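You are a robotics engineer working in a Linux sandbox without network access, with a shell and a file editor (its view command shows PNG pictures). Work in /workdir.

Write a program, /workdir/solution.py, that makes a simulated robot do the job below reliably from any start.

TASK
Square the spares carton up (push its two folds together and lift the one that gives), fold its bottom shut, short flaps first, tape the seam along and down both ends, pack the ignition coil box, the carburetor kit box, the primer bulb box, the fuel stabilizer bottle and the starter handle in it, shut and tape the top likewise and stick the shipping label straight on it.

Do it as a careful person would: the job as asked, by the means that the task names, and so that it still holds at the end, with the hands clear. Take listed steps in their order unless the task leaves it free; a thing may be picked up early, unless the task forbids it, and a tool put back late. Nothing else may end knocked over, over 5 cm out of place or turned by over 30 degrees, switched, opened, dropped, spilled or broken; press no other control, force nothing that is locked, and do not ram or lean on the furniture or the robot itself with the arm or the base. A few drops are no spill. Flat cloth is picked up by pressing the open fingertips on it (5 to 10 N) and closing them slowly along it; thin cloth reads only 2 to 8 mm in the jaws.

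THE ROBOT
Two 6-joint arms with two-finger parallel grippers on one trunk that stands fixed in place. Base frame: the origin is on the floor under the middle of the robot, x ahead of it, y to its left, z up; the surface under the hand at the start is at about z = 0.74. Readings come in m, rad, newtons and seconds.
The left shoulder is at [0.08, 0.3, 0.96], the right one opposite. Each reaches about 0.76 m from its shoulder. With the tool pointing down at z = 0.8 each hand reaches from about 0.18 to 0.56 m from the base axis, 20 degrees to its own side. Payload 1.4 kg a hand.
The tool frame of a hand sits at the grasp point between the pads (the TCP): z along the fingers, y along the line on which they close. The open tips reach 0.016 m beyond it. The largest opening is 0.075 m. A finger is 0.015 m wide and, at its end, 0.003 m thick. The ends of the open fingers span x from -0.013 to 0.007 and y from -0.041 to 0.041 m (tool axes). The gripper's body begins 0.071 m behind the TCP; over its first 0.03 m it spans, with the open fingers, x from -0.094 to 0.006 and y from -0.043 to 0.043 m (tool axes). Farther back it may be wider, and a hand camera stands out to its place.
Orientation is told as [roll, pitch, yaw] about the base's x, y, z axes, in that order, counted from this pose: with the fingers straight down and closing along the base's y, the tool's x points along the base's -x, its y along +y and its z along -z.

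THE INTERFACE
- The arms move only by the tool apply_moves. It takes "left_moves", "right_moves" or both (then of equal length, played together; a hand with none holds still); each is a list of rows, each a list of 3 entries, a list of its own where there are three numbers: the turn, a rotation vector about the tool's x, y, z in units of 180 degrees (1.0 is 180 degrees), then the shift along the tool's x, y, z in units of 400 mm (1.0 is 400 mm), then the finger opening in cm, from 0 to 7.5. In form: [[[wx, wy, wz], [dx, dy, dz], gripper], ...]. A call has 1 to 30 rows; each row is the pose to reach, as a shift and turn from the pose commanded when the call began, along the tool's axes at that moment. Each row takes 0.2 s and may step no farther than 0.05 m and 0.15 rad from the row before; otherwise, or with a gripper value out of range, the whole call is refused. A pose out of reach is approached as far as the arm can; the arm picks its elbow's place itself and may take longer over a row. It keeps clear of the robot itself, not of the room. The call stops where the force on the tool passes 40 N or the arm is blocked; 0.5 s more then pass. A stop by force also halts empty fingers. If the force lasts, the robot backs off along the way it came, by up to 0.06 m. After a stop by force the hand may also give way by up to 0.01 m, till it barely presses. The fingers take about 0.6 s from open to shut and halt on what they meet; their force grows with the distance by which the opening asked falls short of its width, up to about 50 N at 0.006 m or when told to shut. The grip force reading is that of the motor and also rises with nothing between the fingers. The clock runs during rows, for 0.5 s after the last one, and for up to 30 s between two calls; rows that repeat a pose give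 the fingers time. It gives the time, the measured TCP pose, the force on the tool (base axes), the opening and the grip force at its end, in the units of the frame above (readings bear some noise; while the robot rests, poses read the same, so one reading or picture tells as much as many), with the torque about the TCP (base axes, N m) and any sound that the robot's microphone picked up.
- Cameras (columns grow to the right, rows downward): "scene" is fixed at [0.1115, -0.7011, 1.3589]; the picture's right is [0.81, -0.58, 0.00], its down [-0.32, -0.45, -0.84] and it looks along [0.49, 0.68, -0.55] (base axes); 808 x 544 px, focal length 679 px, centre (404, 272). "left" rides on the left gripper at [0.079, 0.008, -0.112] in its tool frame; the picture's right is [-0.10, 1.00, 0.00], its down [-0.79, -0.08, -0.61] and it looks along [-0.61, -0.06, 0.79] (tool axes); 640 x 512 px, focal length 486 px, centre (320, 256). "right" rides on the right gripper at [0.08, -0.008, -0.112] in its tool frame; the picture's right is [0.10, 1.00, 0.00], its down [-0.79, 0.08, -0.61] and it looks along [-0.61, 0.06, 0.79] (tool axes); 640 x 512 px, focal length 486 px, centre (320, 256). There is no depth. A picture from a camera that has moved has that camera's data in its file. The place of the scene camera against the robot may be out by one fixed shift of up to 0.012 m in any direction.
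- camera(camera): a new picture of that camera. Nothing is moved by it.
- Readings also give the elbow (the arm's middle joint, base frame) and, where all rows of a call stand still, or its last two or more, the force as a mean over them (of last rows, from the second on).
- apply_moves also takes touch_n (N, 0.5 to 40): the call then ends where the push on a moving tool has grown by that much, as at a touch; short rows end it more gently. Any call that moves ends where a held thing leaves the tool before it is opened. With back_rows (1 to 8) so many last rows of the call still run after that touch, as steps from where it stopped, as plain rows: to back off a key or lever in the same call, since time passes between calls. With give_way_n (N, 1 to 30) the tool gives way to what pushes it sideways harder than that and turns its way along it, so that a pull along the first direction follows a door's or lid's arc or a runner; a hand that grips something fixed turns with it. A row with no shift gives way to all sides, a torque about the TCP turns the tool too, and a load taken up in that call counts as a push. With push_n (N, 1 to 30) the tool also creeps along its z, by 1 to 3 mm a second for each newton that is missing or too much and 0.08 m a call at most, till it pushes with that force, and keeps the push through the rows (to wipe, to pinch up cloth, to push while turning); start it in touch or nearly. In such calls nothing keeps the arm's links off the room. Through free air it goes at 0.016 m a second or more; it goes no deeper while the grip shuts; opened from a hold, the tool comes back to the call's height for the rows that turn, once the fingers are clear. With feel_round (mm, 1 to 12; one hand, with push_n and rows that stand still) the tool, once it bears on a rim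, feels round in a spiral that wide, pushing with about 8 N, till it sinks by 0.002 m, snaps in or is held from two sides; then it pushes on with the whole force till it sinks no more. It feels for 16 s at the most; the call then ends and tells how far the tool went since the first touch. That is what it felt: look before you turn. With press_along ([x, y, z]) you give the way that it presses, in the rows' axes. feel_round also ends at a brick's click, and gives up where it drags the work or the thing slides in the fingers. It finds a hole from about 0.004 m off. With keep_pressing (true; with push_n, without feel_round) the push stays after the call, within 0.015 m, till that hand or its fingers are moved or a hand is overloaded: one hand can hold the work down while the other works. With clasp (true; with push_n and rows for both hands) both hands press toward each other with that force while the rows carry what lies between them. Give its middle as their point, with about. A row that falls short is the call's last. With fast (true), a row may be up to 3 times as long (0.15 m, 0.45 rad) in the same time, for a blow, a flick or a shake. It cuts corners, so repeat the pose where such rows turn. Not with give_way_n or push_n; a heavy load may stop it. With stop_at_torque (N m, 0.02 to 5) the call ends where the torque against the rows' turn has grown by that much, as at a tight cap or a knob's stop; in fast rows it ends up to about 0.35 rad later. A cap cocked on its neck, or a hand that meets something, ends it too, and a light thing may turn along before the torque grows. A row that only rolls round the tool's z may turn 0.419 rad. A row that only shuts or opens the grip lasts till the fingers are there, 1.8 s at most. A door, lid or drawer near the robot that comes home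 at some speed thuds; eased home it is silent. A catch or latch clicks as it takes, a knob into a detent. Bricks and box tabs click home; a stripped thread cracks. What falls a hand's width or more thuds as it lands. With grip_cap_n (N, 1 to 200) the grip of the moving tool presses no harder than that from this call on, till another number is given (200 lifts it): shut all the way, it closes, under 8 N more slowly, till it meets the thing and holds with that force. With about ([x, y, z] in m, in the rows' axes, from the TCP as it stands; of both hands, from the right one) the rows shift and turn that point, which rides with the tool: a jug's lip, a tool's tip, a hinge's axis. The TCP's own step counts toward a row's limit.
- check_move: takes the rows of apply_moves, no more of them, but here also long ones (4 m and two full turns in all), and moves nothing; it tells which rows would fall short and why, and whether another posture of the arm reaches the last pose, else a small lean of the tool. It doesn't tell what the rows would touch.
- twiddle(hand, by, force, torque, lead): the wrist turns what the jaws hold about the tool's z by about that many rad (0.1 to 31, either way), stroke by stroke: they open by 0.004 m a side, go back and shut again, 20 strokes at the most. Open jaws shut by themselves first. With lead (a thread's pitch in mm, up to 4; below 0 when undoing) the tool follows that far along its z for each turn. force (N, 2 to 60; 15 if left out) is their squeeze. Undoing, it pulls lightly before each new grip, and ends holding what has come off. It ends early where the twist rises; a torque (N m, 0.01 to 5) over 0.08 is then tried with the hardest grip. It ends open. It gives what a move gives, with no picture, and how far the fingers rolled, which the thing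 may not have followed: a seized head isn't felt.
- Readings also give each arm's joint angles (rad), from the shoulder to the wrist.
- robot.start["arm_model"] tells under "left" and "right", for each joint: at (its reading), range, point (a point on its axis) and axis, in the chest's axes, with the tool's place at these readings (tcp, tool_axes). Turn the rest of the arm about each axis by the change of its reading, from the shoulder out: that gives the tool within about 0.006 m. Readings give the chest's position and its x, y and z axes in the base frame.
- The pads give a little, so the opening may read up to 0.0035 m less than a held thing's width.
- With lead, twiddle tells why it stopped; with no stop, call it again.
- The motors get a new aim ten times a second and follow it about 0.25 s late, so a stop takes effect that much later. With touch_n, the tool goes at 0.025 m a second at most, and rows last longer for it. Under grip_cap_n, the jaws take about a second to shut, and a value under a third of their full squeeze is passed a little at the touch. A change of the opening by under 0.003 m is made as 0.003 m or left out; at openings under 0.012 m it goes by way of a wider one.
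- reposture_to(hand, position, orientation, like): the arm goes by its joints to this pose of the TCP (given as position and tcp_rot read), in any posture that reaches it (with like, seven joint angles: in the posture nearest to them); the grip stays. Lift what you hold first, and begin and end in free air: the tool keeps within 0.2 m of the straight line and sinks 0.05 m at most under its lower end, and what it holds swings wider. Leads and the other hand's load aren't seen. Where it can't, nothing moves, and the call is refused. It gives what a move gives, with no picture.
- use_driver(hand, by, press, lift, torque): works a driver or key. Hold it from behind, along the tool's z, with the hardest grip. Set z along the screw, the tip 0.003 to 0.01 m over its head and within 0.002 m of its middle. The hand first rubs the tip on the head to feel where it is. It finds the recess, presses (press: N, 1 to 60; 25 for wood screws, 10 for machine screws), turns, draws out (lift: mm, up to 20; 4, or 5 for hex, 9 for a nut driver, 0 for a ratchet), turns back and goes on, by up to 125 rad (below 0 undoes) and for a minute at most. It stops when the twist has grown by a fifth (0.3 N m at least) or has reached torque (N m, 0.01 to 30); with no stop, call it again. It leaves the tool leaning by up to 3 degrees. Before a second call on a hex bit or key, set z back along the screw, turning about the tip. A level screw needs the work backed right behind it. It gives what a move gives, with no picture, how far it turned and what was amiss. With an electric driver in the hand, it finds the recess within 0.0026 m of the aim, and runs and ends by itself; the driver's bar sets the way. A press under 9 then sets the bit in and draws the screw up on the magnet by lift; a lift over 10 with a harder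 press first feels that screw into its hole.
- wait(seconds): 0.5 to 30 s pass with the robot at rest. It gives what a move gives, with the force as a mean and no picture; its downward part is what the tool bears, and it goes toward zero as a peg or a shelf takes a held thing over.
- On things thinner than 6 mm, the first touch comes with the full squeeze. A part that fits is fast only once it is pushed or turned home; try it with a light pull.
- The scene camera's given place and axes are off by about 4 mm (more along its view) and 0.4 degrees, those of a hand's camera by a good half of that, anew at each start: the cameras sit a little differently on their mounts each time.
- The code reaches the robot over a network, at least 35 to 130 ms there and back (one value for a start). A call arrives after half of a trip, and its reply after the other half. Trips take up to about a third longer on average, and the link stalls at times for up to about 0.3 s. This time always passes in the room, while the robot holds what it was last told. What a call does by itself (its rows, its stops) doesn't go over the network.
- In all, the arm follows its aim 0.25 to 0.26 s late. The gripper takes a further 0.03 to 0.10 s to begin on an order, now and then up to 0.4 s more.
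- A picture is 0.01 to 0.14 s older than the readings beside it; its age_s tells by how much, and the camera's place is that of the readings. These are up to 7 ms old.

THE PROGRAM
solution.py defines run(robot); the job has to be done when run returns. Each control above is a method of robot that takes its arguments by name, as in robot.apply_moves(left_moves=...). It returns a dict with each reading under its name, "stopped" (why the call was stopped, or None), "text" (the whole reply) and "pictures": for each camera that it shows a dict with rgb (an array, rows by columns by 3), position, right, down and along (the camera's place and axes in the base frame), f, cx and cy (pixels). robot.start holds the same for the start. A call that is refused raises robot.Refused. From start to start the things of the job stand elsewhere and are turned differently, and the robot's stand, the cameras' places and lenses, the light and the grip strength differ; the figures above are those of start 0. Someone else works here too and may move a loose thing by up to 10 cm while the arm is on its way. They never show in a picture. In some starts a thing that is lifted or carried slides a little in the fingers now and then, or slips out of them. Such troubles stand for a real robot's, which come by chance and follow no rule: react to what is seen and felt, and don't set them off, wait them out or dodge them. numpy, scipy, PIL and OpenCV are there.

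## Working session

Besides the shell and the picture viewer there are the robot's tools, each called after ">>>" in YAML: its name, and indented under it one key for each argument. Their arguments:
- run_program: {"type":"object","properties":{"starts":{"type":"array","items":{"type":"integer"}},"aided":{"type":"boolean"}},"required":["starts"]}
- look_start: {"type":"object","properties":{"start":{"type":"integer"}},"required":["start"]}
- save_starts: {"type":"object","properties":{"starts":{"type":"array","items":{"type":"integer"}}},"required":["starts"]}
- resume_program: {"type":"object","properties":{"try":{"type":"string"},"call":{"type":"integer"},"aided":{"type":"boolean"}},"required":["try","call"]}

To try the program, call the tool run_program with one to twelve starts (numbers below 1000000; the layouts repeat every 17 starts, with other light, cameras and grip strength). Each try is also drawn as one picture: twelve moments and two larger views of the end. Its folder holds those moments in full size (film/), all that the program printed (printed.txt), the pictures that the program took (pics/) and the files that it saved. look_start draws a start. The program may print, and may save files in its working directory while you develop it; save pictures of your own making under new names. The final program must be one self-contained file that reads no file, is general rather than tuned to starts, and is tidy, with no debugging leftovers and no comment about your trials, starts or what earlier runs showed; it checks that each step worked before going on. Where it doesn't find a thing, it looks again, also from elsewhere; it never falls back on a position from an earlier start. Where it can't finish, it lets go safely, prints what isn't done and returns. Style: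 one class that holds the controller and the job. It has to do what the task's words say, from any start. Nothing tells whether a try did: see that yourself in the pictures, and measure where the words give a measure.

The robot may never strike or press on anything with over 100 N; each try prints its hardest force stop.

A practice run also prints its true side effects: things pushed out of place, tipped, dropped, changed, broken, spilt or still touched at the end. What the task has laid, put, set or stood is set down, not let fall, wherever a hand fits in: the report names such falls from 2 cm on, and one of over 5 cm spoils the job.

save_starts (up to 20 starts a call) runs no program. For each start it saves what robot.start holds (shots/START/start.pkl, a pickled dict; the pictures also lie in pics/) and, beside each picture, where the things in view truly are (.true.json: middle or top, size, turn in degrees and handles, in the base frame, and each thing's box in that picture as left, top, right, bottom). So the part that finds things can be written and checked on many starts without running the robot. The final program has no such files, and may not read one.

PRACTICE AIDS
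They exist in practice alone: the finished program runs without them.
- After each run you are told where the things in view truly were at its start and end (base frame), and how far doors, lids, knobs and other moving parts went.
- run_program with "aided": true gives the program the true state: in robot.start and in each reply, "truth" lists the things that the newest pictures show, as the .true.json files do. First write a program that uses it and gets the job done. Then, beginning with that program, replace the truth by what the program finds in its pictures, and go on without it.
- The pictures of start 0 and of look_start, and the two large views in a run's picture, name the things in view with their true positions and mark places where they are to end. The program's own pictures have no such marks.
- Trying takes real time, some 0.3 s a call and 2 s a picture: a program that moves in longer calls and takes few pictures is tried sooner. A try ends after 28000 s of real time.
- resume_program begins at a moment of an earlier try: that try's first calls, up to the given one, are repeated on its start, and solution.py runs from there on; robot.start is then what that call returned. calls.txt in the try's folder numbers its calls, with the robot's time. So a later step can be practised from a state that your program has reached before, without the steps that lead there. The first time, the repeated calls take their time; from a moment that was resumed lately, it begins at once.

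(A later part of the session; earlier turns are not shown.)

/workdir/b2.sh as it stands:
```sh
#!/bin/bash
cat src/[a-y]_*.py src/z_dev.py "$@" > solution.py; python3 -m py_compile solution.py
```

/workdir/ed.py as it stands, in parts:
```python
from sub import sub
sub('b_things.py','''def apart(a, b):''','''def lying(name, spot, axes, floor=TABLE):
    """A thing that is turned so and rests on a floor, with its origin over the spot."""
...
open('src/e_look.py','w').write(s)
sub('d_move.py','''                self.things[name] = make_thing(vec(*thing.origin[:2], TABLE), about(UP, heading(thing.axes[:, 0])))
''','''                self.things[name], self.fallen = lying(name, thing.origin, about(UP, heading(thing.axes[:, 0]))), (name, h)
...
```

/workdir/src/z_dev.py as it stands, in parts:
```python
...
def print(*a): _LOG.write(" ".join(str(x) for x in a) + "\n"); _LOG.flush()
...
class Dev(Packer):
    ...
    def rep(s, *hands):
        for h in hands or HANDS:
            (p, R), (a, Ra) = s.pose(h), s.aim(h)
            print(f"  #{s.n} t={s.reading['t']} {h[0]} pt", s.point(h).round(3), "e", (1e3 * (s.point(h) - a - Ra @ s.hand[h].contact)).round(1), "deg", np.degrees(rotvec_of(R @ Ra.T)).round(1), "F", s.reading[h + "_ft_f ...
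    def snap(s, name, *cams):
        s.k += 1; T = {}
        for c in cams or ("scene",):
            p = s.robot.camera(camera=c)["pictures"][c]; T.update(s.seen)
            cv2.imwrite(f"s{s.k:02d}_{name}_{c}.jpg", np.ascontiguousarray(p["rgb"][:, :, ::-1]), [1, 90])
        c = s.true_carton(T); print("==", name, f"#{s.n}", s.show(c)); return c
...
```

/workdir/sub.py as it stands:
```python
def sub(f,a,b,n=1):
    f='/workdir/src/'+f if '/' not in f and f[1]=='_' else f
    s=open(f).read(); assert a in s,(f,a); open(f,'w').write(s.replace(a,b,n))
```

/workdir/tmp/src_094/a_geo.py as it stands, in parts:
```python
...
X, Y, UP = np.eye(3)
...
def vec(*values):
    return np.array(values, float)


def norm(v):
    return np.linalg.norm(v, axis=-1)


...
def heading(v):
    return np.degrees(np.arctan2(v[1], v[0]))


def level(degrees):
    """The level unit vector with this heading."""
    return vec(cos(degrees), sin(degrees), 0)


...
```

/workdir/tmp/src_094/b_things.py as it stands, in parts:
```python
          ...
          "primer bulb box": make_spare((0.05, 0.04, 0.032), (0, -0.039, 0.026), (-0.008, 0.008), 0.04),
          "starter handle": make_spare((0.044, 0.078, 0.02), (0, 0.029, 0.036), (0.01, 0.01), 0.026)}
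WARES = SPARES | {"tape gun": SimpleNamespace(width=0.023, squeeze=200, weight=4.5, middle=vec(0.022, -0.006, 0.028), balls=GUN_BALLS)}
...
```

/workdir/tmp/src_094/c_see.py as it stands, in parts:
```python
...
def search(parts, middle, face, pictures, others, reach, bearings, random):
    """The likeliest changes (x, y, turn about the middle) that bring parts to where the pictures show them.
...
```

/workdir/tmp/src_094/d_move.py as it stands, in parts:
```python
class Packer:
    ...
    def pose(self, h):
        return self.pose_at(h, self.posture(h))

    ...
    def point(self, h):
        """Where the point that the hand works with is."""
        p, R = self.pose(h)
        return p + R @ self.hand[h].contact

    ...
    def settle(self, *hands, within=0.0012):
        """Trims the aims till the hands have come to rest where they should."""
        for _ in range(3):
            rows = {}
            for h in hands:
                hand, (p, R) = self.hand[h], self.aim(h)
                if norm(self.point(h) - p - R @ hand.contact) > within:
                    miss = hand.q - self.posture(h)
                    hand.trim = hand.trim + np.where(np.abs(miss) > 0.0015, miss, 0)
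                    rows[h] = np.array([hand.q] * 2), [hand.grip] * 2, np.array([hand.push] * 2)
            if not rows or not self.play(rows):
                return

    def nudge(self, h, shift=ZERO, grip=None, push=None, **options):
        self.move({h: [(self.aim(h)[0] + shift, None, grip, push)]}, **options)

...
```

```bash
cd /workdir
for s in 52 59 64; do echo == $s; grep -n -B8 -A3 "wasn't gripped" runs/094_start$s/log.txt | cut -c1-260; done; grep -h "grip starter" runs/0[89][49]_start*/log.txt | awk '{print $3}' | sort | uniq -c | tr '\n' ' '
```

```text
== 52
18-   drag plan carton [ -0.0836   0.0233 -15.1865] [-0.1038  0.0843  2.3615] 1.82
19-   press carton {'right': array([ 0.1, -0. , -1. ]), 'left': array([ 0.1, -0. , -1. ])} 1.3
20-   astray ['carburetor kit box', 'fuel stabilizer bottle', 'starter handle']
21-   move plan starter left 180.0 0.0 0.0 0.01 0.0 0.0 1.3
22-   move plan starter left 180.0 0.0 0.0 0.01 0.0 0.0 1.3
23-   approach starter 0 -3 mm 0.6 deg -> 4 -5 mm -0.3 deg dz 1 0.99 67 [np.float64(0.3), np.float64(0.75)]
24-   grip starter 0.0155 14.1
25-  STOP 84 ['stopped in row 2 (left hand): the force on the tool passed its limit at 63 N (the readings are from after the stop); the commanded pose is now the measured one']
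26:Trouble: the starter handle wasn't gripped as it should be
27-    at take:1361 < transfer:1421 < bring:1575 < clear:1599 < arrange:1609 #84
28-== trouble #85 at [ 0.495 -0.022  0.746] x -87.4 z [ 1.    0.05 -0.  ] skew 2 bot [0 0 0 0] top [? 0 0 0]
29-   find carton #93 -2 -3 -0 mm -0.3 deg sk 2/2 0.97 257
== 59
269-  #585 t=925.4 l pt [ 0.424 -0.009  0.88 ] e [ -6.   -7.1 -11. ] deg [ 0.6  1.2 -0.2] F [-0.5, 2.8, -0.7] w 0.0488 0.1
270-  #585 t=925.4 r pt [ 0.271 -0.45   1.034] e [-1.2 -0.7 -2.4] deg [-0.2  0.1  0.4] F [0.4, 0.0, 0.2] w 0.0 0.0
271-   find carton #590 -5 2 -0 mm -0.2 deg sk 88/88 0.76 286
272-MARK packing the primer bulb box call 590 t 930.5 cpu 68
273-   move plan starter left 0.0 0.0 0.0 0.01 10.0 7.0 0.9
274-   approach starter -8 0 mm 0.0 deg -> -3 0 mm 0.7 deg dz -1 1.0 47 [np.float64(0.33), np.float64(0.53)]
275-  STOP 600 ['stopped in row 1 (left hand): the force on the tool passed its limit at 66 N (the readings are from after the stop); the commanded pose is now the measured one']
276-   grip starter 0.045 0.0
277:Trouble: the starter handle wasn't gripped as it should be
278-    at take:1361 < transfer:1421 < pack:2115 < attempt:2313 #601
279-== trouble #602 at [ 0.4   -0.003  0.79 ] x -90.4 z [0. 0. 1.] skew 88 bot [? 90 ? ?] top [1 -46 0 -47]
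280-   find carton #610 -7 1 -0 mm -0.1 deg sk 88/88 0.88 288
== 64
264-  #575 t=909.3 l pt [0.426 0.007 0.881] e [-0.2  1.6 -9.6] deg [ 1.   1.1 -0.1] F [-0.4, 0.0, -2.5] w 0.049 0.0
265-  #575 t=909.3 r pt [ 0.272 -0.451  1.038] e [-0.2 -2.   0.9] deg [-0.2 -0.1 -0.5] F [-1.2, -0.5, -0.5] w 0.0 16.4
266-   find carton #580 -3 -3 -0 mm -0.8 deg sk 89/89 0.98 265
267-MARK packing the primer bulb box call 580 t 915.2 cpu 74
268-   move plan starter left 0.0 0.0 -10.0 0.01 10.0 0.0 1.1
269-   approach starter -3 -4 mm -1.3 deg -> -1 -2 mm 0.0 deg dz -4 0.89 57 [np.float64(0.27), np.float64(0.54)]
270-  STOP 592 ['stopped in row 1 (left hand): the force on the tool passed its limit at 43 N (the readings are from after the stop); the commanded pose is now the measured one']
271-   grip starter 0.0449 0.0
272:Trouble: the starter handle wasn't gripped as it should be
273-    at take:1361 < transfer:1421 < pack:2115 < attempt:2313 #593
274-== trouble #594 at [0.394 0.004 0.79 ] x -91.6 z [-0. -0.  1.] skew 89 bot [90 90 ? ?] top [1 -44 0 -47]
275-   find carton #602 -4 -1 -0 mm -0.3 deg sk 89/89 0.97 305
      2 0.0       1 0.0155       1 0.0232       1 0.0241       1 0.0244       1 0.0245       1 0.0249       1 0.025       1 0.0252       1 0.0255       2 0.0256       1 0.0257       4 0.0258       1 0.0259       1 0.026       2 0.0261       3 0.0262       4 0.0263       3 0.0264       2 0.0265       8 0.0266       2 0.0269       1 0.027       1 0.0272       1 0.0273       1 0.0274       2 0.0275       3 0.0276       2 0.0277       7 0.0278       1 0.0279       1 0.0281       1 0.0449       1 0.045 
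```

```bash
cd /workdir && sed -n '594,603p' runs/094_start59/calls.txt | cut -c1-400; echo; sed -n '78,86p' runs/094_start52/calls.txt | cut -c1-400; grep -h "STOP" runs/0[789]?_start*/log.txt | grep -o "passed its limit at [0-9]* N" | awk '{print $5}' | sort -n | uniq -c | tr '\n' ';'; grep -H "limit at \(4[3-9]\|[5-9][0-9]\|1[0-9][0-9]\) N" runs/0[789]?_start*/log.txt | cut -c1-130
```

```text
594 938.6 s apply_moves
595 939.6 s apply_moves
596 941.0 s apply_moves
597 941.9 s apply_moves
598 942.9 s apply_moves
599 943.9 s apply_moves
600 944.9 s apply_moves
601 946.9 s apply_moves
602 946.9 s camera
603 947.8 s apply_moves

78 174.4 s apply_moves
79 176.0 s apply_moves
80 176.9 s apply_moves
81 177.9 s apply_moves
82 178.8 s apply_moves
83 185.4 s apply_moves
84 186.5 s apply_moves
85 186.5 s camera
86 187.8 s apply_moves
      9 40;      1 41;      3 43;      1 63;      1 66;runs/075_start25/log.txt:  STOP 602 ['stopped in row 1 (left hand): the force on the tool passed its limit at 43 N (the readings a
runs/075_start25/log.txt:Trouble: stopped in row 1 (left hand): the force on the tool passed its limit at 43 N (the readings are f
runs/084_start39/log.txt:  STOP 709 ['stopped in row 2 (right hand): the force on the tool passed its limit at 43 N (the readings 
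runs/084_start39/log.txt:Trouble: stopped in row 2 (right hand): the force on the tool passed its limit at 43 N (the readings are 
runs/094_start52/log.txt:  STOP 84 ['stopped in row 2 (left hand): the force on the tool passed its limit at 63 N (the readings ar
runs/094_start59/log.txt:  STOP 600 ['stopped in row 1 (left hand): the force on the tool passed its limit at 66 N (the readings a
runs/094_start64/log.txt:  STOP 592 ['stopped in row 1 (left hand): the force on the tool passed its limit at 43 N (the readings a
```

```bash
cd /workdir && grep -n "TIP\b" src/a_geo.py | head -5; sed -n '/^def hand_balls/,/^def arm_balls/p' src/a_geo.py; cat > p44.py <<'E'
import re,glob
for f in sorted(glob.glob('runs/0[89][49]_start*/log.txt')):
    L=open(f).read().split('\n'); plan=ap=None
    for i,l in enumerate(L):
        if 'move plan starter' in l: plan=l.split()[3:]
        if 'approach starter' in l: ap=re.search(r'-> (.*?) deg dz (\S+)',l)
        if 'grip starter' in l:
            held=next((x for x in L[i+1:i+3] if 'held starter' in x),'')
            print(f[5:16],*plan[:3],plan[5:7],'|',ap and ap[1],'|',l.split()[2:],re.sub(r'.*\[','[',held))
E
python3 p44.py
```

```text
28:TIP = np.array([-0.003, 0.0, 0.016])
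213:    return point - R @ TIP + np.multiply.outer(reach, normal)
def hand_balls(side, opening):
    """Balls (x, y, z, radius) in the tool's axes that fill the hand; the first four are the fingertips."""
    gap = opening / 200
    balls = [(x, s * (gap + 0.0015), 0.0135, 0.0025) for s in (-1, 1) for x in (-0.006, 0.0)]
    for z, back, radius in ((0.003, -0.011, 0.003), (-0.008, -0.016, 0.004), (-0.02, -0.03, 0.006),
                            (-0.034, -0.05, 0.008), (-0.048, -0.068, 0.01), (-0.062, -0.086, 0.011)):
        for x in np.linspace(back + radius, 0.006 - radius, int((0.006 - back) / (2.6 * radius)) + 1):
            balls += [(x, s * (gap + radius), z, radius) for s in (-1, 1)]
    balls += [(x, y, -0.086, 0.017) for x in (-0.079, -0.044, -0.009) for y in (-0.029, 0, 0.029)]
    balls += [(-0.044, 0, -0.115, 0.034), (-0.044, 0, -0.15, 0.034)]
    balls += [(0.01, side * 0.004, -0.125, 0.012), (0.035, side * 0.006, -0.125, 0.009),
              (0.058, side * 0.007, -0.124, 0.009), (0.087, side * 0.008, -0.123, 0.021)]
    return np.array(balls)


def arm_balls(arm, q, carried):
084_start32 right 180.0 0.0 ['0.0', '0.0'] | 0 3 mm 0.0 | ['0.0255', '11.3'] [-0.0001  0.0026 -0.4203] 0.96
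084_start32 right 180.0 0.0 ['14.0', '0.0'] | -1 7 mm -0.1 | ['0.0272', '12.0'] [-0.0015 -0.0007  1.9477] 0.87
084_start33 left 0.0 0.0 ['10.0', '0.0'] | -0 5 mm -0.4 | ['0.0266', '13.2'] [0.0022 0.0018 1.9961] 0.89
084_start34 left 0.0 180.0 ['0.0', '0.0'] | -6 -2 mm 0.2 | ['0.0258', '12.3'] [0.0072 0.0012 0.4311] 0.73
084_start34 left 0.0 0.0 ['14.0', '0.0'] | -9 -2 mm 0.4 | ['0.0249', '12.9'] [0.001  0.0009 1.7671] 1.0
084_start35 left 180.0 0.0 ['0.0', '0.0'] | 2 -1 mm -0.1 | ['0.0266', '13.7'] [ 0.0006  0.0013 -0.1577] 0.86
084_start35 left 180.0 180.0 ['14.0', '0.0'] | -4 -1 mm 0.2 | ['0.0277', '13.9'] [-0.0045  0.0029  0.744 ] 1.0
084_start36 left 180.0 180.0 ['10.0', '0.0'] | -9 -2 mm -0.0 | ['0.0278', '13.8'] [-0.001   0.0018  0.4661] 1.0
084_start37 left 0.0 180.0 ['0.0', '0.0'] | -7 -2 mm -0.7 | ['0.0258', '10.9'] [-0.001  -0.0004 -0.2906] 0.18
084_start37 left 0.0 0.0 ['5.0', '0.0'] | -6 -2 mm 0.2 | ['0.026', '15.0'] [0.003  0.0012 1.2468] 0.82
084_start38 left 180.0 0.0 ['0.0', '0.0'] | 9 -7 mm 0.2 | ['0.0258', '14.2'] [ 0.0007  0.0037 -3.9297] 0.98
084_start38 left 180.0 180.0 ['14.0', '0.0'] | 5 -4 mm -0.9 | ['0.0278', '13.7'] [-0.0041  0.0015  0.4132] 1.0
084_start39 left 180.0 0.0 ['0.0', '0.0'] | -9 -8 mm 0.3 | ['0.0265', '10.7'] [ 0.0019  0.0022 -1.9256] 0.96
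084_start39 left 180.0 180.0 ['14.0', '0.0'] | -9 -6 mm -0.7 | ['0.0275', '15.1'] [-0.0008  0.0013  0.5675] 1.0
084_start41 left 180.0 0.0 ['0.0', '0.0'] | 4 1 mm -0.3 | ['0.0276', '11.8'] [ 0.002   0.0025 -0.2214] 0.96
084_start41 left 180.0 180.0 ['14.0', '0.0'] | 1 0 mm -0.8 | ['0.0276', '13.3'] [-0.0023  0.001   1.0689] 1.0
084_start42 left 0.0 180.0 ['0.0', '0.0'] | -10 -2 mm 0.9 | ['0.0263', '16.4'] [0.0022 0.0008 1.4478] 0.82
084_start42 left 0.0 0.0 ['10.0', '0.0'] | -13 -1 mm -0.4 | ['0.027', '14.4'] [-0.0022 -0.0003  1.6642] 0.85
084_start45 left 180.0 0.0 ['0.0', '0.0'] | 1 -4 mm -0.4 | ['0.0261', '12.5'] [0.001  0.0014 0.6482] 0.92
084_start45 left 180.0 180.0 ['10.0', '7.0'] | -2 -1 mm -0.7 | ['0.0264', '12.2'] [-0.0009  0.0016  0.1139] 0.92
084_start48 left 180.0 0.0 ['0.0', '0.0'] | -12 4 mm -0.3 | ['0.0269', '12.2'] [-0.0014  0.0007  0.0257] 1.0
084_start48 left 180.0 180.0 ['14.0', '0.0'] | -13 4 mm 0.3 | ['0.0', '28.5'] 
084_start48 left 180.0 180.0 ['14.0', '0.0'] | -12 3 mm -0.1 | ['0.0281', '9.2'] [-0.003  -0.0006  1.2599] 1.0
089_start40 left 180.0 180.0 ['14.0', '0.0'] | -3 -7 mm 2.0 | ['0.0273', '12.1'] [-0.0021  0.0045  0.9865] 0.79
089_start43 left 0.0 0.0 ['10.0', '0.0'] | 0 1 mm -0.3 | ['0.0266', '11.9'] [0.0008 0.0012 2.2143] 0.9
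089_start44 left 180.0 0.0 ['0.0', '0.0'] | -9 -6 mm 0.0 | ['0.0261', '11.0'] [-0.0007  0.0015 -0.2111] 0.96
089_start44 left 180.0 180.0 ['14.0', '0.0'] | -10 -6 mm 0.2 | ['0.0278', '14.1'] [-0.0019  0.      0.6959] 1.0
089_start46 left 0.0 180.0 ['0.0', '0.0'] | 4 -4 mm 0.2 | ['0.0262', '15.3'] [0.0043 0.0024 3.2828] 0.82
089_start47 left 0.0 180.0 ['0.0', '0.0'] | 8 -4 mm -0.4 | ['0.0259', '11.3'] [0.0057 0.0025 2.8381] 0.64
089_start47 left 0.0 0.0 ['10.0', '0.0'] | 5 -6 mm -0.1 | ['0.0245', '15.0'] [0.0021 0.0012 1.9278] 1.0
089_start49 right 180.0 0.0 ['0.0', '0.0'] | -1 6 mm 0.4 | ['0.0265', '13.0'] [ 0.0001  0.0017 -0.1571] 0.94
089_start49 right 180.0 0.0 ['14.0', '0.0'] | 4 10 mm 0.6 | ['0.0278', '12.7'] [-0.0022 -0.0005  1.3885] 0.94
089_start50 left 0.0 0.0 ['10.0', '0.0'] | 1 -3 mm 0.8 | ['0.0266', '13.0'] [0.0001 0.0025 2.3976] 0.89
089_start50 left 0.0 0.0 ['10.0', '0.0'] | 6 -6 mm -1.5 | ['0.0264', '16.4'] [0.0045 0.0012 1.5058] 0.6
089_start51 left 0.0 180.0 ['0.0', '0.0'] | -13 2 mm 0.1 | ['0.0244', '11.6'] [0.0021 0.0008 0.6083] 0.15
089_start51 left 0.0 0.0 ['14.0', '0.0'] | -18 3 mm 0.2 | ['0.0232', '14.7'] [0.0004 0.0006 1.202 ] 0.58
089_start53 left 180.0 180.0 ['14.0', '0.0'] | -11 0 mm 0.0 | ['0.0276', '13.6'] [-0.0042  0.0007  1.1051] 1.0
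089_start56 left 180.0 0.0 ['0.0', '0.0'] | -10 -7 mm -0.2 | ['0.0257', '9.1'] [ 0.0013  0.0004 -1.7445] 0.96
089_start56 left 180.0 180.0 ['14.0', '0.0'] | -13 -5 mm -1.4 | ['0.0278', '11.9'] [-0.0027  0.0012  0.9696] 1.0
089_start58 left 180.0 0.0 ['0.0', '0.0'] | -1 -2 mm 0.3 | ['0.025', '13.5'] [-0.0023  0.0004 -1.9936] 0.9
089_start58 left 180.0 180.0 ['10.0', '0.0'] | -2 -1 mm 0.2 | ['0.0279', '13.9'] [-0.0018  0.0015  0.6981] 1.0
089_start66 right 180.0 0.0 ['0.0', '0.0'] | -3 0 mm 0.0 | ['0.0266', '12.5'] [0.0002 0.0023 0.1794] 0.96
089_start66 right 180.0 0.0 ['14.0', '0.0'] | -4 4 mm 0.9 | ['0.0', '38.9'] 
089_start66 right 180.0 0.0 ['14.0', '0.0'] | -6 3 mm -1.0 | ['0.0269', '11.4'] [-0.0036  0.001   1.3161] 0.98
094_start52 left 180.0 0.0 ['0.0', '0.0'] | 4 -5 mm -0.3 | ['0.0155', '14.1'] 
094_start52 left 180.0 0.0 ['0.0', '0.0'] | 1 -4 mm -0.6 | ['0.0274', '10.8'] [-0.0061  0.0015 -0.5254] 0.91
094_start52 left 180.0 180.0 ['10.0', '0.0'] | 0 -4 mm 0.3 | ['0.0278', '14.5'] [-0.0015  0.0009  0.9092] 1.0
094_start54 left 0.0 180.0 ['0.0', '0.0'] | -4 -7 mm -1.3 | ['0.0252', '11.9'] [0.0009 0.0004 0.2739] 0.25
094_start54 left 0.0 0.0 ['10.0', '0.0'] | -2 -5 mm 0.2 | ['0.0263', '10.8'] [0.0023 0.0013 2.5801] 1.0
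094_start55 left 180.0 0.0 ['0.0', '0.0'] | -1 -1 mm 0.8 | ['0.0263', '11.4'] [ 0.0007  0.003  -4.0081] 0.94
094_start55 left 180.0 180.0 ['10.0', '0.0'] | -5 1 mm 0.4 | ['0.0278', '12.4'] [-0.0017  0.0025  0.7154] 1.0
094_start57 left 0.0 0.0 ['14.0', '0.0'] | -3 -6 mm 0.2 | ['0.0262', '9.8'] [-0.0004 -0.0002  0.6529] 0.77
094_start59 left 0.0 180.0 ['0.0', '0.0'] | -5 -0 mm -0.6 | ['0.0264', '15.7'] [0.0011 0.0006 0.8835] 0.83
094_start59 left 0.0 0.0 ['10.0', '7.0'] | -3 0 mm 0.7 | ['0.045', '0.0'] 
094_start59 left 0.0 0.0 ['10.0', '7.0'] | -3 0 mm -0.2 | ['0.0263', '14.4'] [0.0032 0.0015 1.7676] 0.73
094_start60 left 0.0 0.0 ['10.0', '0.0'] | -6 8 mm -0.1 | ['0.0266', '11.6'] [-0.0002  0.0006  2.253 ] 1.0
094_start61 left 0.0 180.0 ['0.0', '0.0'] | -8 -1 mm 0.9 | ['0.0262', '9.9'] [0.0032 0.0006 1.1613] 0.4
094_start61 left 0.0 0.0 ['14.0', '0.0'] | -6 -2 mm 0.9 | ['0.0266', '12.4'] [0.002  0.0013 2.871 ] 0.89
094_start62 left 180.0 0.0 ['0.0', '0.0'] | -3 -3 mm -0.3 | ['0.0241', '11.0'] [-0.0005  0.0014  0.7191] 0.91
094_start63 left 0.0 180.0 ['0.0', '0.0'] | 5 -4 mm -0.2 | ['0.0256', '14.6'] [0.0065 0.0027 2.9627] 0.82
094_start63 left 0.0 0.0 ['14.0', '0.0'] | 3 -4 mm 1.1 | ['0.0256', '11.0'] [0.0019 0.001  2.2618] 1.0
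094_start64 left 0.0 0.0 ['10.0', '0.0'] | -1 -2 mm 0.0 | ['0.0449', '0.0'] 
094_start64 left 0.0 0.0 ['10.0', '0.0'] | 1 -3 mm 2.0 | ['0.0266', '13.8'] [0.004  0.002  3.0534] 0.89
094_start65 left 180.0 0.0 ['0.0', '0.0'] | -5 -3 mm -0.2 | ['0.0277', '14.3'] [-0.0018  0.0014  0.5138] 1.0
094_start83 right 180.0 0.0 ['0.0', '0.0'] | 3 3 mm -0.0 | ['0.0258', '10.5'] [-0.0004  0.0017 -0.2259] 0.96
094_start83 right 180.0 0.0 ['10.0', '0.0'] | 3 5 mm -1.1 | ['0.0275', '12.8'] [0.0004 0.0028 1.3117] 0.91
```

```bash
cd /workdir && cat > e41.py <<'E'
def run(robot):
    d = Dev(robot, state=('094_start59',599))
    d.rep("left"); d.snap("before","left","scene"); print(d.T["starter handle"]); print(d.things["starter handle"].origin, d.pose("left"))
    for g in (4.7,4.3,3.9,3.5,3.1,2.7,0):
        d.nudge("left", grip=g, hold=2, strict=False, grip_cap_n=15); d.rep("left")
        if g in (4.3,0): d.snap("g","left"); print(d.T["starter handle"]["centre"],d.T["starter handle"]["yaw"])
E
./b2.sh e41.py
```

```text
(no output)
```

>>> resume_program:
  try: "094_start59"
  call: 599
  aided: true

```text
start 59: the program ran to its end; ended at 954 s after 11 calls; force stops 0; side effects: spares grip is still touched; picture: runs/098_start59/film.png
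truly, at the start (base frame, m): spares carton middle [0.469, -0.048, 0.742], turned -111.0 degrees; ignition coil box middle [0.662, 0.144, 0.758], turned 93.0 degrees; spares carton inside top [0.43, -0.033, 0.818], turned -111.0 degrees; carburetor kit box middle [0.543, 0.235, 0.752], turned 86.0 degrees; primer bulb box middle [0.407, 0.41, 0.756], turned -54.0 degrees; fuel stabilizer bottle middle [0.487, 0.134, 0.753], turned 164.0 degrees; starter handle middle [0.415, 0.257, 0.75], turned -47.0 degrees; shipping label middle [0.525, -0.432, 0.815], turned -67.0 degrees; spares carton back bottom flap middle [0.335, -0.157, 0.751], turned to 0.0 degrees (shut 90.0, open 0.0); spares carton right bottom flap middle [0.328, -0.187, 0.744], turned to -0.0 degrees (shut 90.0, open 0.0); spares carton back wall middle [0.416, -0.188, 0.751], turned to 178.0 degrees (shut 90.0, open 0.0); spares carton left bottom flap middle [0.403, 0.01, 0.748], turned to 0.0 degrees (shut 90.0, open 0.0); spares carton front bottom flap middle [0.388, -0.017, 0.742], turned to 0.0 degrees (shut 90.0, open 0.0); spares carton right wall middle [0.405, -0.216, 0.744], turned to 2.0 degrees (shut 90.0, open 0.0); spares carton left wall middle [0.48, -0.02, 0.748], turned to 2.0 degrees (shut 90.0, open 0.0); spares carton back top flap middle [0.496, -0.219, 0.751], turned to 0.0 degrees (shut 90.0, open 0.0)
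truly, at the end (base frame, m): spares carton middle [0.477, -0.001, 0.79], turned -90.0 degrees; primer bulb box middle [0.437, -0.009, 0.788], turned 91.0 degrees; starter handle middle [0.324, 0.344, 0.75], turned -80.0 degrees; shipping label middle [0.525, -0.432, 0.815], turned -67.0 degrees; red tape gun middle [0.387, -0.466, 0.769], turned 87.0 degrees; label feeder middle [0.549, -0.422, 0.777], turned -67.0 degrees; spares carton front top flap middle [0.476, -0.001, 0.876], turned to 1.1 degrees (shut 90.0, open 0.0)
truly, parts that move: spares carton back bottom flap turns from 90 (shut) to 0 (open) degrees: 0 at the start, 0 to 90.4 on the way, 90.3 at the end; spares carton right bottom flap turns from 90 (shut) to 0 (open) degrees: -0 at the start, -0 to 153.9 on the way, 90 at the end; spares carton back wall turns from 90 (shut) to 0 (open) degrees: 178 at the start, 45.5 to 178 on the way, 92 at the end; spares carton left bottom flap turns from 90 (shut) to 0 (open) degrees: 0 at the start, 0 to 151.5 on the way, 90 at the end; spares carton front bottom flap turns from 90 (shut) to 0 (open) degrees: 0 at the start, 0 to 90.4 on the way, 90.2 at the end; spares carton right wall turns from 90 (shut) to 0 (open) degrees: 2 at the start, 2 to 134.5 on the way, 88 at the end; spares carton left wall turns from 90 (shut) to 0 (open) degrees: 2 at the start, 2 to 134.5 on the way, 88 at the end; spares carton back top flap turns from 90 (shut) to 0 (open) degrees: 0 at the start, 0 to 1.1 on the way, 0.6 at the end
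```

```bash
cd /workdir && cut -c1-330 runs/098_start59/log.txt; ls runs/098_start59/ runs/098_start59/pics | head -30
```

```text
  #599 t=943.9 l pt [0.308 0.343 0.749] e [-2.7 -0.6  5.4] deg [-0.4  0.8  0. ] F [-3.4, 2.2, 32.3] w 0.0504 0.1
== before #601 at [ 0.4   -0.003  0.79 ] x -90.4 z [0. 0. 1.] skew 88 bot [90 ? 90 90] top [? -46 0 -47]
{'name': 'starter handle', 'centre': [0.324, 0.344, 0.75], 'size': [0.078, 0.044, 0.02], 'yaw': -80.0, 'tilt': 0, 'foot_top_z': [0.74, 0.76]}
[0.3206 0.3455 0.7388] (array([0.3053, 0.3426, 0.7652]), array([[-0.9824, -0.186 , -0.0147],
       [-0.1859,  0.9825, -0.0074],
       [ 0.0158, -0.0045, -0.9999]]))
  #602 t=945.2 l pt [0.307 0.343 0.749] e [-3.7 -0.8  4.8] deg [-0.4  0.9  0. ] F [-2.2, 0.3, 31.3] w 0.0478 2.3
  #603 t=946.9 l pt [0.307 0.343 0.749] e [-3.7 -0.9  4.8] deg [-0.4  0.9  0. ] F [-2.5, 0.4, 30.2] w 0.0428 3.2
== g #604 at [ 0.4   -0.003  0.79 ] x -90.4 z [0. 0. 1.] skew 88 bot [90 ? 90 90] top [? ? 0 -47]
[0.324, 0.344, 0.75] -80.0
  #605 t=948.1 l pt [0.306 0.343 0.748] e [-4.5 -0.7  4. ] deg [-0.3  1.   0. ] F [-2.4, 1.0, 30.8] w 0.0403 3.5
  #606 t=949.5 l pt [0.306 0.343 0.747] e [-4.6 -1.   3.2] deg [-0.4  1.1 -0. ] F [-3.0, 0.9, 30.1] w 0.0357 3.6
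  #607 t=951.4 l pt [0.305 0.343 0.746] e [-5.9 -1.3  2.3] deg [-0.4  1.4 -0. ] F [-3.8, 1.0, 29.6] w 0.0309 3.3
  #608 t=952.6 l pt [0.304 0.342 0.746] e [-6.4 -1.4  1.8] deg [-0.5  1.7 -0. ] F [-3.3, 0.6, 29.1] w 0.0286 3.8
  #609 t=954.0 l pt [0.305 0.342 0.746] e [-5.8 -1.7  1.7] deg [-0.6  1.6 -0. ] F [-2.9, 0.3, 27.4] w 0.0263 14.7
== g #610 at [ 0.4   -0.003  0.79 ] x -90.4 z [0. 0. 1.] skew 88 bot [90 ? 90 90] top [? ? 0 -47]
[0.324, 0.344, 0.75] -80.0
runs/098_start59/:
calls.txt
film
film.png
log.txt
pics
pics.pkl
printed.txt
s15_before_left.jpg
s15_before_scene.jpg
s16_g_left.jpg
s17_g_left.jpg
solution.py
states.pkl

runs/098_start59/pics:
650_left.json
650_left.png
651_scene.json
651_scene.png
654_left.json
654_left.png
660_left.json
660_left.png
```

```bash
cd /workdir && python3 - <<'E'
from sub import sub
sub('d_move.py','''        """Trims the aims till the hands have come to rest where they should."""''','''        """Trims the aims till the hands have come to rest where they should, unless they bear on something."""''')
sub('d_move.py','if norm(self.point(h) - p - R @ hand.contact) > within:','if norm(self.point(h) - p - R @ hand.contact) > within and norm(vec(*self.reading[h + "_ft_force"])) < 14:')
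sub('b_things.py','(0, 0.029, 0.036), (0.01, 0.01), 0.026)','(0, 0.029, 0.036), (0.013, 0.013), 0.0245)')
E
grep -n "^def vec" -A3 src/a_geo.py
cat src/f_square.py; grep -n -B14 -A3 "Trouble: stopped" runs/094_start62/log.txt | cut -c1-200 | head -60
```

```text
34:def vec(*values):
35-    return np.array(values, float)
36-
37-

    # ------------------------------------------------------------ squaring the carton up

    @staticmethod
    def fold_pose(carton, h, skew, gap=0.0, rise=0.0, push=ZERO):
        """The pose in which a hand's shut tips bear with their leading corner on its fold of the lying carton."""
        along = level(heading(carton.axes[:, 0]))
        tip = walls(carton)[0][0] * vec(1, 1, 0) + (TABLE + rise) * UP
        tip = tip - SIDE[h] * (LENGTH / 2 + 0.003 + gap) * along
        if h == "right":
            tip = tip + WIDTH * (along * cos(skew) + UP * sin(skew)) + 0.0015 * UP
        lean = 66 if h == "right" else np.interp(skew, [45, 95], [60, 50])
        R = frame(SIDE[h] * along * cos(lean) - UP * sin(lean), np.cross(along, UP))
        return tip - R @ TIP, R, 0, push

    @staticmethod
    def top_pose(carton, skew, gap=0.0, force=0.0):
        """The pose in which the left hand's shut tips press on the upper wall of the lying carton."""
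        along = level(heading(carton.axes[:, 0]))
        R = frame(along * cos(70) - UP * sin(70), np.cross(along, UP))
        return touching(walls(opened(carton, skew))[0][2] + (CARD / 2 + gap) * UP, UP, R), R, 0, -force * UP

    def square_worth(self, carton):
        boxes, worths = self.obstacles("carton", *SPARES)[1:], []
        for h in HANDS:
            poses = [self.fold_pose(carton, h, *stage) for stage in ((0, 0.015), (0, 0.035, 0.05), (45,), (103,), (103, 0.03, 0.03))]
            p, R, _, _ = zip(*poses + [self.top_pose(carton, *stage) for stage in ((90, 0.03), (145,))] * (h == "left"))
            worths += [self.ease(h, np.array(p), np.array(R), 0, boxes).min(), 20 * (self.on_table(p[0]) - 0.02)]
        return min(worths)

    def square(self, rise, force):
        """Pushes the folds together, lifts the right one, and bends the walls past square so that they stay."""
        carton, off = self.carton, {h: np.zeros(3) for h in HANDS}
        along = level(heading(carton.axes[:, 0]))
        across, skew = np.cross(UP, along), carton.skew if carton.skew > 8 else 2

        def at(h, *args, **options):
            p, *rest = self.fold_pose(carton, h, *args, **options)
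            return p + off[h], *rest

        def miss(h, skew):
            p, R = at(h, skew)[:2]
            return self.point(h) - p - R @ TIP

        def lift(skews, speed):
            """Takes the right fold along its arc, and tells whether it has come along."""
            ways = {"left": [], "right": []}
            for skew in skews:
                wall = along * cos(skew) + UP * sin(skew)
                push = np.interp(skew, [2, 12], [0, 2]) * np.cross(wall, across) - wall * np.interp(skew, [20, 70, 100], [force, 10, 14])
                ways["left"].append(at("left", skew, push=-along * (push @ along) - 4 * UP))
                ways["right"].append(at("right", skew, push=push))
            self.move(ways, speed=speed)
            spot = WIDTH * wall + miss("right", skew) - along * (miss("left", 0) @ along)
            off["right"] -= 0.3 * across * (spot @ across)
            print("   lift %d: r %.4f skew %.0f" % (skew, norm(spot), np.degrees(np.arctan2(spot[2], spot @ along))), self.felt("right").round(1), (1e3 * miss("left", 0)).round(1))  #D
            return abs(np.hypot(spot @ along, spot[2]) - WIDTH) < 0.011

        self.reach({h: [at(h, skew, 0.015, 0.03)] for h in HANDS})
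        self.maybe = [opened(carton, angle) for angle in (2, 22, 45, 87)]
        self.move({h: [at(h, skew, 0.014, 0.004)] for h in HANDS}, speed=0.06)
        self.move({h: [at(h, skew, 0.014, -0.005 * (h == "right"), -4 * UP * (h == "left" or skew < 8))] for h in HANDS}, speed=0.03, hold=2)
        if skew < 8:
            off["right"][2] = miss("right", 0)[2] + rise - WIDTH * sin(skew)
        self.move({"left": [at("left", 0, 0.004, push=along - 4 * UP)], "right": [at("right", skew, 0.008)]}, speed=0.03, hold=1)
        self.settle("right", within=0.001)
        self.move({"left": [at("left", 0, push=4 * along - 4 * UP)], "right": [at("right", skew, -0.014)]}, speed=0.02, hold=1)
        self.rep()  #D
        for h in HANDS:
            off[h] += along * (miss(h, skew) @ along)
        steps = [([skew], 0.02)] + [(np.arange(max(a, skew), b + 1, 5), speed) for a, b, speed in (
            (5, 10, 0.015), (15, 25, 0.03), (30, 45, 0.05), (50, 70, 0.06), (75, 100, 0.05)) if b > skew]
        if abs((off["right"] - off["left"]) @ along) < 0.016 and all(lift(*step) for step in steps):
            off["right"][2] = 0.002
            self.move({"right": [at("right", 103, push=-14 * UP)]}, speed=0.05, hold=1)
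            self.trace("handover")  #D
            self.move({"left": [at("left", 100, 0.02, 0.018), at("left", 100, 0.045, 0.05)]})
            self.carton = opened(shifted(carton, off["right"] * vec(1, 1, 0)), 103.0)
            self.bend_over()
        else:
            self.move({h: [(None, None, None, ZERO), (self.aim(h)[0] - 0.03 * SIDE[h] * along + 0.02 * UP,)] for h in HANDS}, speed=0.05)

    def bend_over(self):
        """The left hand takes the leaning walls over from the right one, and presses them on till they stay square."""
        carton = self.carton
        self.travel("left", *self.top_pose(carton, 103, 0.025)[:3])
        self.move({"left": [self.top_pose(carton, 103), self.top_pose(carton, 105, 0, 10)]}, speed=0.05)
        self.trace("alone")  #D
        forces = np.interp(range(110, 146, 5), [110, 130], [13, 6])
        self.move({"left": [self.top_pose(carton, skew, 0, force) for skew, force in zip(range(110, 146, 5), forces)],
                   "right": [(*self.pose("right"), 0, ZERO), self.fold_pose(carton, "right", 103, 0.015, 0.02)]}, speed=0.05)
        self.trace("over")  #D
        self.wait(2)
        self.move({"left": [self.top_pose(carton, skew, 0, 2) for skew in range(140, 94, -5)] + [self.top_pose(carton, 90, 0.03)]}, speed=0.05)
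        self.carton = opened(carton, 87.0)

    def square_up(self):
        for rise, force in ((0.0065, 18), (0.0045, 19), (0.0075, 20), (0.002, 20)) * 2:
            if self.carton.skew > 75:
                return
            self.arrange()
            self.square(rise, force)
            self.see_carton()
        raise RuntimeError("the carton doesn't open")
34-   held fuel st #114 [ 0.0044  0.0001 -1.7286] 0.78
35-   held fuel st #116 [ 0.0047  0.0006 -1.781 ] 0.73
36-  #126 t=245.2 l pt [0.508 0.269 0.747] e [-0.9  0.6  0. ] deg [-0.2  0.2  0. ] F [-0.9, 0.2, -0.5] w 0.0439 9.0
37-  #127 t=246.2 l pt [0.51  0.269 0.749] e [0.5 0.5 1.6] deg [-0.2  0.2  0. ] F [-3.0, 0.0, -0.9] w 0.0439 9.4
38-   astray []
39-   press carton {'right': array([ 0.1, -0. , -1. ]), 'left': array([ 0.1, -0. , -1. ])} 1.3
40-  #139 t=262.5 r pt [ 0.381 -0.202  0.75 ] e [2.6 0.9 1.4] deg [-0.1 -0.3  0. ] F [-1.0, -0.5, 9.9] w 0.0 36.6
41-  #139 t=262.5 l pt [ 0.373 -0.024  0.751] e [-0.3 -1.3  2.3] deg [-0.2 -0.4  0.3] F [1.0, -0.6, 10.8] w 0.0 11.8
42-  #140 t=265.6 r pt [ 0.396 -0.09   0.752] e [ 9.  -0.1  2.7] deg [-0.8 -1.2 -0. ] F [0.1, -2.6, 5.8] w 0.0 36.3
43-  #140 t=265.6 l pt [0.395 0.081 0.753] e [ 2.4 -8.8  3.7] deg [-2.1 -0.4  0.1] F [0.4, -4.4, 10.0] w 0.0 11.3
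44-   find carton #146 -3 17 1 mm 3.7 deg sk 3/2 1.00 216 | -3 17 1 mm 3.7 deg sk 3/2 1.00 216
45-   drag plan carton [0. 0. 0.] [0. 0. 0.] -1.61
46-   astray []
47-  STOP 158 ['stopped in row 5 (left hand): the force on the tool passed its limit at 40 N (the readings are from after the stop); the commanded pose is now the measured one']
48:Trouble: stopped in row 5 (left hand): the force on the tool passed its limit at 40 N (the readings are from after the stop); the commanded pose is now the measured one
49-    at move:850 < square:1686 < square_up:1721 < attempt:2313 #158
50-== trouble #159 at [ 0.396 -0.011  0.746] x -73.8 z [0.96 0.28 0.  ] skew 2 bot [0 0 0 0] top [? ? 0 0]
51-   find carton #167 -5 0 -0 mm 0.4 deg sk 2/2 1.00 274 | -5 0 -0 mm 0.4 deg sk 2/2 1.00 274
52-   drag plan carton [0. 0. 0.] [0. 0. 0.] -0.59
53-   astray []
54-  STOP 179 ['stopped in row 6 (left hand): the force on the tool passed its limit at 40 N (the readings are from after the stop); the commanded pose is now the measured one']
55:Trouble: stopped in row 6 (left hand): the force on the tool passed its limit at 40 N (the readings are from after the stop); the commanded pose is now the measured one
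56-    at move:850 < square:1686 < square_up:1721 < attempt:2313 #179
57-== trouble #180 at [ 0.396 -0.01   0.746] x -73.7 z [0.96 0.28 0.  ] skew 2 bot [0 0 0 0] top [? ? 0 0]
58-   find carton #188 -6 1 0 mm 0.0 deg sk 2/2 0.98 266 | -6 1 0 mm 0.0 deg sk 2/2 0.98 265
```

```bash
cd /workdir && sed -n '1686p' runs/094_start62/solution.py; grep -n -B6 -A2 "Trouble: stopped" runs/094_start65/log.txt | cut -c1-200; sed -n '148,159p' runs/094_start62/calls.txt; sed -n '59,80p' runs/094_start62/log.txt | cut -c1-200
```

```text
        self.move({"left": [at("left", 0, push=4 * along - 4 * UP)], "right": [at("right", skew, -0.014)]}, speed=0.02, hold=1)
41-  #126 t=280.3 r pt [ 0.356 -0.087  0.751] e [12.7  1.5  1.7] deg [ 0.3 -2.5 -1.1] F [4.4, 0.6, 7.5] w 0.0 37.7
42-  #126 t=280.3 l pt [0.388 0.091 0.749] e [10.8  2.5  0.4] deg [ 0.  -1.2  1.1] F [-1.9, 0.3, 6.7] w 0.0 0.1
43-   find carton #132 -7 -2 1 mm -0.1 deg sk 3/2 1.00 230 | -7 -2 1 mm -0.1 deg sk 3/2 1.00 230
44-   drag plan carton [0. 0. 0.] [0. 0. 0.] -1.43
45-   astray []
46-  STOP 144 ['stopped in row 7 (left hand): the force on the tool passed its limit at 40 N (the readings are from after the stop); the commanded pose is now the measured one']
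47:Trouble: stopped in row 7 (left hand): the force on the tool passed its limit at 40 N (the readings are from after the stop); the commanded pose is now the measured one
48-    at move:850 < square:1686 < square_up:1721 < attempt:2313 #144
49-== trouble #145 at [0.377 0.005 0.746] x -82.6 z [0.99 0.13 0.  ] skew 2 bot [0 0 0 0] top [? ? 0 0]
148 284.0 s apply_moves
149 284.0 s camera
150 284.2 s camera
151 284.3 s camera
152 285.7 s apply_moves
153 287.1 s apply_moves
154 288.2 s apply_moves
155 289.2 s apply_moves
156 290.2 s apply_moves
157 291.2 s apply_moves
158 292.7 s apply_moves
159 292.7 s camera
   drag plan carton [0. 0. 0.] [0. 0. 0.] -0.62
   astray []
  #198 t=337.5 l pt [0.338 0.168 0.743] e [-1.8  0.9  3. ] deg [0.8 0.5 0.1] F [-4.0, 7.0, 8.4] w 0.0 0.1
  #198 t=337.5 r pt [ 0.441 -0.175  0.746] e [ 3.2 -3.9  1.1] deg [ 0.3 -0.5 -0.4] F [2.7, -2.2, -1.3] w 0.0 36.3
   lift 2: r 0.1518 skew 5 [-5.2 17.6 -3.3] [-2.5  0.7  2.3]
   lift 10: r 0.1509 skew 11 [-5.3 16.9 -2.7] [-2.1  0.4  2.5]
   lift 25: r 0.1514 skew 27 [-4.8 15.3 -7.1] [-1.8  0.6  2.3]
   lift 45: r 0.1531 skew 47 [ -3.9  10.4 -10.5] [-1.6  0.4  2.1]
   lift 70: r 0.1540 skew 73 [ -2.4   4.  -10.3] [-0.5 -0.2  3. ]
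   lift 100: r 0.1547 skew 99 [ -1.8   0.7 -15.6] [0.6 0.5 3.1]
== handover #206 at [0.37  0.082 0.819] x -74.2 z [ 0.96  0.27 -0.  ] skew 104 bot [0 0 0 0] top [0 0 0 0]
  #206 t=353.1 l pt [0.34  0.169 0.743] e [0.6 0.6 3.1] deg [-0.5 -0.   0.5] F [1.1, 1.8, 7.5] w 0.0 0.0
  #206 t=353.1 r pt [ 0.392 -0.002  0.891] e [14.   0.4  1.6] deg [ 0.3 -3.2 -0.3] F [1.7, 1.9, 10.5] w 0.0 36.2
== alone #210 at [0.368 0.085 0.816] x -74.2 z [ 0.96  0.27 -0.  ] skew 106 bot [0 0 0 0] top [0 0 0 0]
  #210 t=359.9 l pt [0.347 0.107 0.895] e [1.1 0.1 2. ] deg [ 0.1 -0.3 -0.1] F [1.2, 0.6, 11.1] w 0.0 0.1
  #210 t=359.9 r pt [0.391 0.003 0.89 ] e [13.2  5.4  0.2] deg [ 0.6 -3.6 -0.3] F [1.3, 3.5, 8.6] w 0.0 36.4
== over #212 at [0.35  0.108 0.817] x -79.4 z [0.98 0.19 0.01] skew 135 bot [0 0 0 1] top [0 0 0 1]
  #212 t=364.8 l pt [0.311 0.191 0.83 ] e [-11.7   4.3  -4.1] deg [0.3 2.4 0.1] F [0.4, -0.9, 0.7] w 0.0 0.4
  #212 t=364.8 r pt [ 0.385 -0.015  0.911] e [3.5 1.4 3. ] deg [ 0.8 -0.5 -0.4] F [0.7, -0.1, -0.8] w 0.0 36.6
   find carton #219 -5 1 -0 mm 0.4 deg sk 90/90 0.90 241 | -5 1 -0 mm 0.4 deg sk 90/90 0.90 241
MARK squaring the carton up call 219 t 377.0 cpu 51
   carry [0.39 0.  ] -90 [1. 0. 0.] 1.13
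```

```bash
cd /workdir && cat > e41.py <<'E'
def run(robot):
    d = Dev(robot, state=('094_start62',157))
    d.rep(); along = level(heading(d.carton.axes[:, 0])); print(along)
    for k in range(1,5):
        d.nudge("left", 0.001*along, push=(1+0.75*k)*along-4*UP, hold=1, speed=0.02, strict=False); d.rep("left")
    for k in range(4):
        d.nudge("right", -0.0055*along, hold=1, speed=0.02, strict=False); d.rep()
E
./b2.sh e41.py
```

```text
(no output)
```

>>> resume_program:
  try: "094_start62"
  call: 157
  aided: true

```text
start 62: the program ran to its end; ended at 300 s after 8 calls; force stops 0; side effects: spares carton is still touched; spares carton right is still touched; spares carton back is still touched; picture: runs/099_start62/film.png
truly, at the start (base frame, m): spares carton middle [0.357, -0.042, 0.742], turned -72.0 degrees; ignition coil box middle [0.556, 0.406, 0.758], turned -121.0 degrees; spares carton inside top [0.317, -0.055, 0.818], turned -72.0 degrees; carburetor kit box middle [0.365, 0.366, 0.752], turned -43.0 degrees; primer bulb box middle [0.461, 0.346, 0.756], turned -63.0 degrees; fuel stabilizer bottle middle [0.518, 0.221, 0.753], turned 12.0 degrees; starter handle middle [0.29, 0.228, 0.75], turned 21.0 degrees; shipping label middle [0.597, -0.464, 0.815], turned -95.0 degrees; spares carton left bottom flap middle [0.269, -0.039, 0.748], turned to 0.0 degrees (shut 90.0, open 0.0); spares carton front bottom flap middle [0.275, -0.069, 0.742], turned to 0.0 degrees (shut 90.0, open 0.0); spares carton left wall middle [0.348, -0.014, 0.748], turned to 2.0 degrees (shut 90.0, open 0.0); spares carton back bottom flap middle [0.321, -0.211, 0.751], turned to 0.0 degrees (shut 90.0, open 0.0); spares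 carton left top flap middle [0.426, 0.012, 0.748], turned to 0.0 degrees (shut 90.0, open 0.0); spares carton back wall middle [0.403, -0.185, 0.751], turned to 178.0 degrees (shut 90.0, open 0.0); spares carton front top flap middle [0.439, -0.016, 0.742], turned to 0.0 degrees (shut 90.0, open 0.0); spares carton right bottom flap middle [0.334, -0.239, 0.744], turned to -0.0 degrees (shut 90.0, open 0.0)
truly, at the end (base frame, m): ignition coil box middle [0.556, 0.406, 0.758], turned -121.0 degrees; carburetor kit box middle [0.378, 0.289, 0.752], turned -44.0 degrees; primer bulb box middle [0.461, 0.346, 0.756], turned -63.0 degrees; fuel stabilizer bottle middle [0.524, 0.265, 0.753], turned -4.0 degrees; starter handle middle [0.288, 0.433, 0.75], turned 120.0 degrees; shipping label middle [0.597, -0.464, 0.815], turned -95.0 degrees; spares carton right wall middle [0.427, -0.113, 0.744], turned to 2.0 degrees (shut 90.0, open 0.0); spares carton left wall middle [0.367, 0.088, 0.749], turned to 2.0 degrees (shut 90.0, open 0.0); spares carton back wall middle [0.418, -0.084, 0.751], turned to 178.0 degrees (shut 90.0, open 0.0); spares carton right bottom flap middle [0.348, -0.136, 0.744], turned to -0.0 degrees (shut 90.0, open 0.0); spares carton left bottom flap middle [0.288, 0.065, 0.749], turned to 0.0 degrees (shut 90.0, open 0.0); spares carton left top flap middle [0.446, 0.112, 0.749], turned to 0.0 degrees (shut 90.0, open 0.0); spares carton back bottom flap middle [0.335, -0.109, 0.751], turned to 0.0 degrees (shut 90.0, open 0.0); spares carton front bottom flap middle [0.293, 0.035, 0.742], turned to 0.0 degrees (shut 90.0, open 0.0); spares carton back top flap middle [0.501, -0.06, 0.751], turned to 0.0 degrees (shut 90.0, open 0.0);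 red tape gun middle [0.416, -0.417, 0.769], turned 83.0 degrees
truly, parts that move: spares carton left bottom flap turns from 90 (shut) to 0 (open) degrees: 0 at the start, 0 to 0 on the way, 0 at the end; spares carton front bottom flap turns from 90 (shut) to 0 (open) degrees: 0 at the start, 0 to 0 on the way, 0 at the end; spares carton left wall turns from 90 (shut) to 0 (open) degrees: 2 at the start, 2 to 2 on the way, 2 at the end; spares carton back bottom flap turns from 90 (shut) to 0 (open) degrees: 0 at the start, 0 to 0 on the way, 0 at the end; spares carton left top flap turns from 90 (shut) to 0 (open) degrees: 0 at the start, 0 to 0 on the way, 0 at the end; spares carton back wall turns from 90 (shut) to 0 (open) degrees: 178 at the start, 178 to 178 on the way, 178 at the end; spares carton front top flap turns from 90 (shut) to 0 (open) degrees: 0 at the start, 0 to 0 on the way, 0 at the end; spares carton right bottom flap turns from 90 (shut) to 0 (open) degrees: -0 at the start, -0 to -0 on the way, -0 at the end
```

```bash
cd /workdir && cut -c1-200 runs/099_start62/log.txt
```

```text
  #157 t=291.2 l pt [0.333 0.178 0.743] e [-6.5  8.6  3.3] deg [0.8 2.2 0.8] F [-4.5, 8.3, 13.1] w 0.0 11.5
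  #157 t=291.2 r pt [ 0.443 -0.193  0.746] e [-1.   0.7  1.2] deg [ 0.1 -0.1 -0.2] F [-0.2, -0.6, 0.5] w 0.0 36.9
[ 0.2769 -0.9609  0.    ]
  #158 t=292.2 l pt [0.333 0.178 0.743] e [-6.8  9.6  3.2] deg [1.  2.5 1.1] F [-2.3, 8.3, 11.3] w 0.0 11.4
  #159 t=293.2 l pt [0.334 0.177 0.743] e [-6.1  9.   3. ] deg [1.  2.5 1.4] F [-3.1, 8.6, 12.3] w 0.0 11.2
  #160 t=294.3 l pt [0.344 0.163 0.743] e [ 3.7 -3.9  3.1] deg [ 0.6 -1.  -0.4] F [-1.5, 0.9, 2.4] w 0.0 11.4
  #161 t=295.3 l pt [0.344 0.162 0.743] e [ 4.  -3.6  2.7] deg [-0.1 -0.5 -0.1] F [-1.9, 3.7, 4.1] w 0.0 11.7
  #162 t=296.5 l pt [0.344 0.162 0.743] e [ 3.6 -3.5  2.6] deg [-0.1 -0.4 -0.1] F [-2.9, 3.1, 3.9] w 0.0 10.8
  #162 t=296.5 r pt [ 0.443 -0.189  0.747] e [ 0.3 -1.1  2.6] deg [ 0.6 -0.1 -0.3] F [-0.3, 0.2, -0.3] w 0.0 36.3
  #163 t=297.7 l pt [0.344 0.162 0.743] e [ 3.6 -3.5  2.6] deg [-0.1 -0.4 -0.1] F [-2.0, 3.4, 6.1] w 0.0 11.4
  #163 t=297.7 r pt [ 0.442 -0.183  0.747] e [ 1.  -0.3  2.6] deg [ 0.5  0.  -0.1] F [0.7, -0.3, -1.0] w 0.0 36.2
  #164 t=298.8 l pt [0.344 0.162 0.743] e [ 3.6 -3.5  2.6] deg [-0.1 -0.4 -0.1] F [-2.4, 4.6, 5.1] w 0.0 11.4
  #164 t=298.8 r pt [ 0.443 -0.182  0.746] e [ 3.4 -4.5  2.1] deg [ 0.5 -0.1 -0.4] F [1.6, -1.0, -0.1] w 0.0 37.0
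  #165 t=300.0 l pt [0.344 0.162 0.743] e [ 3.6 -3.5  2.6] deg [-0.1 -0.4 -0.1] F [-2.3, 4.1, 5.9] w 0.0 10.9
  #165 t=300.0 r pt [ 0.443 -0.181  0.746] e [ 5.2 -8.7  1.4] deg [ 0.1 -0.5 -0.4] F [1.6, -2.2, 0.4] w 0.0 36.5
```

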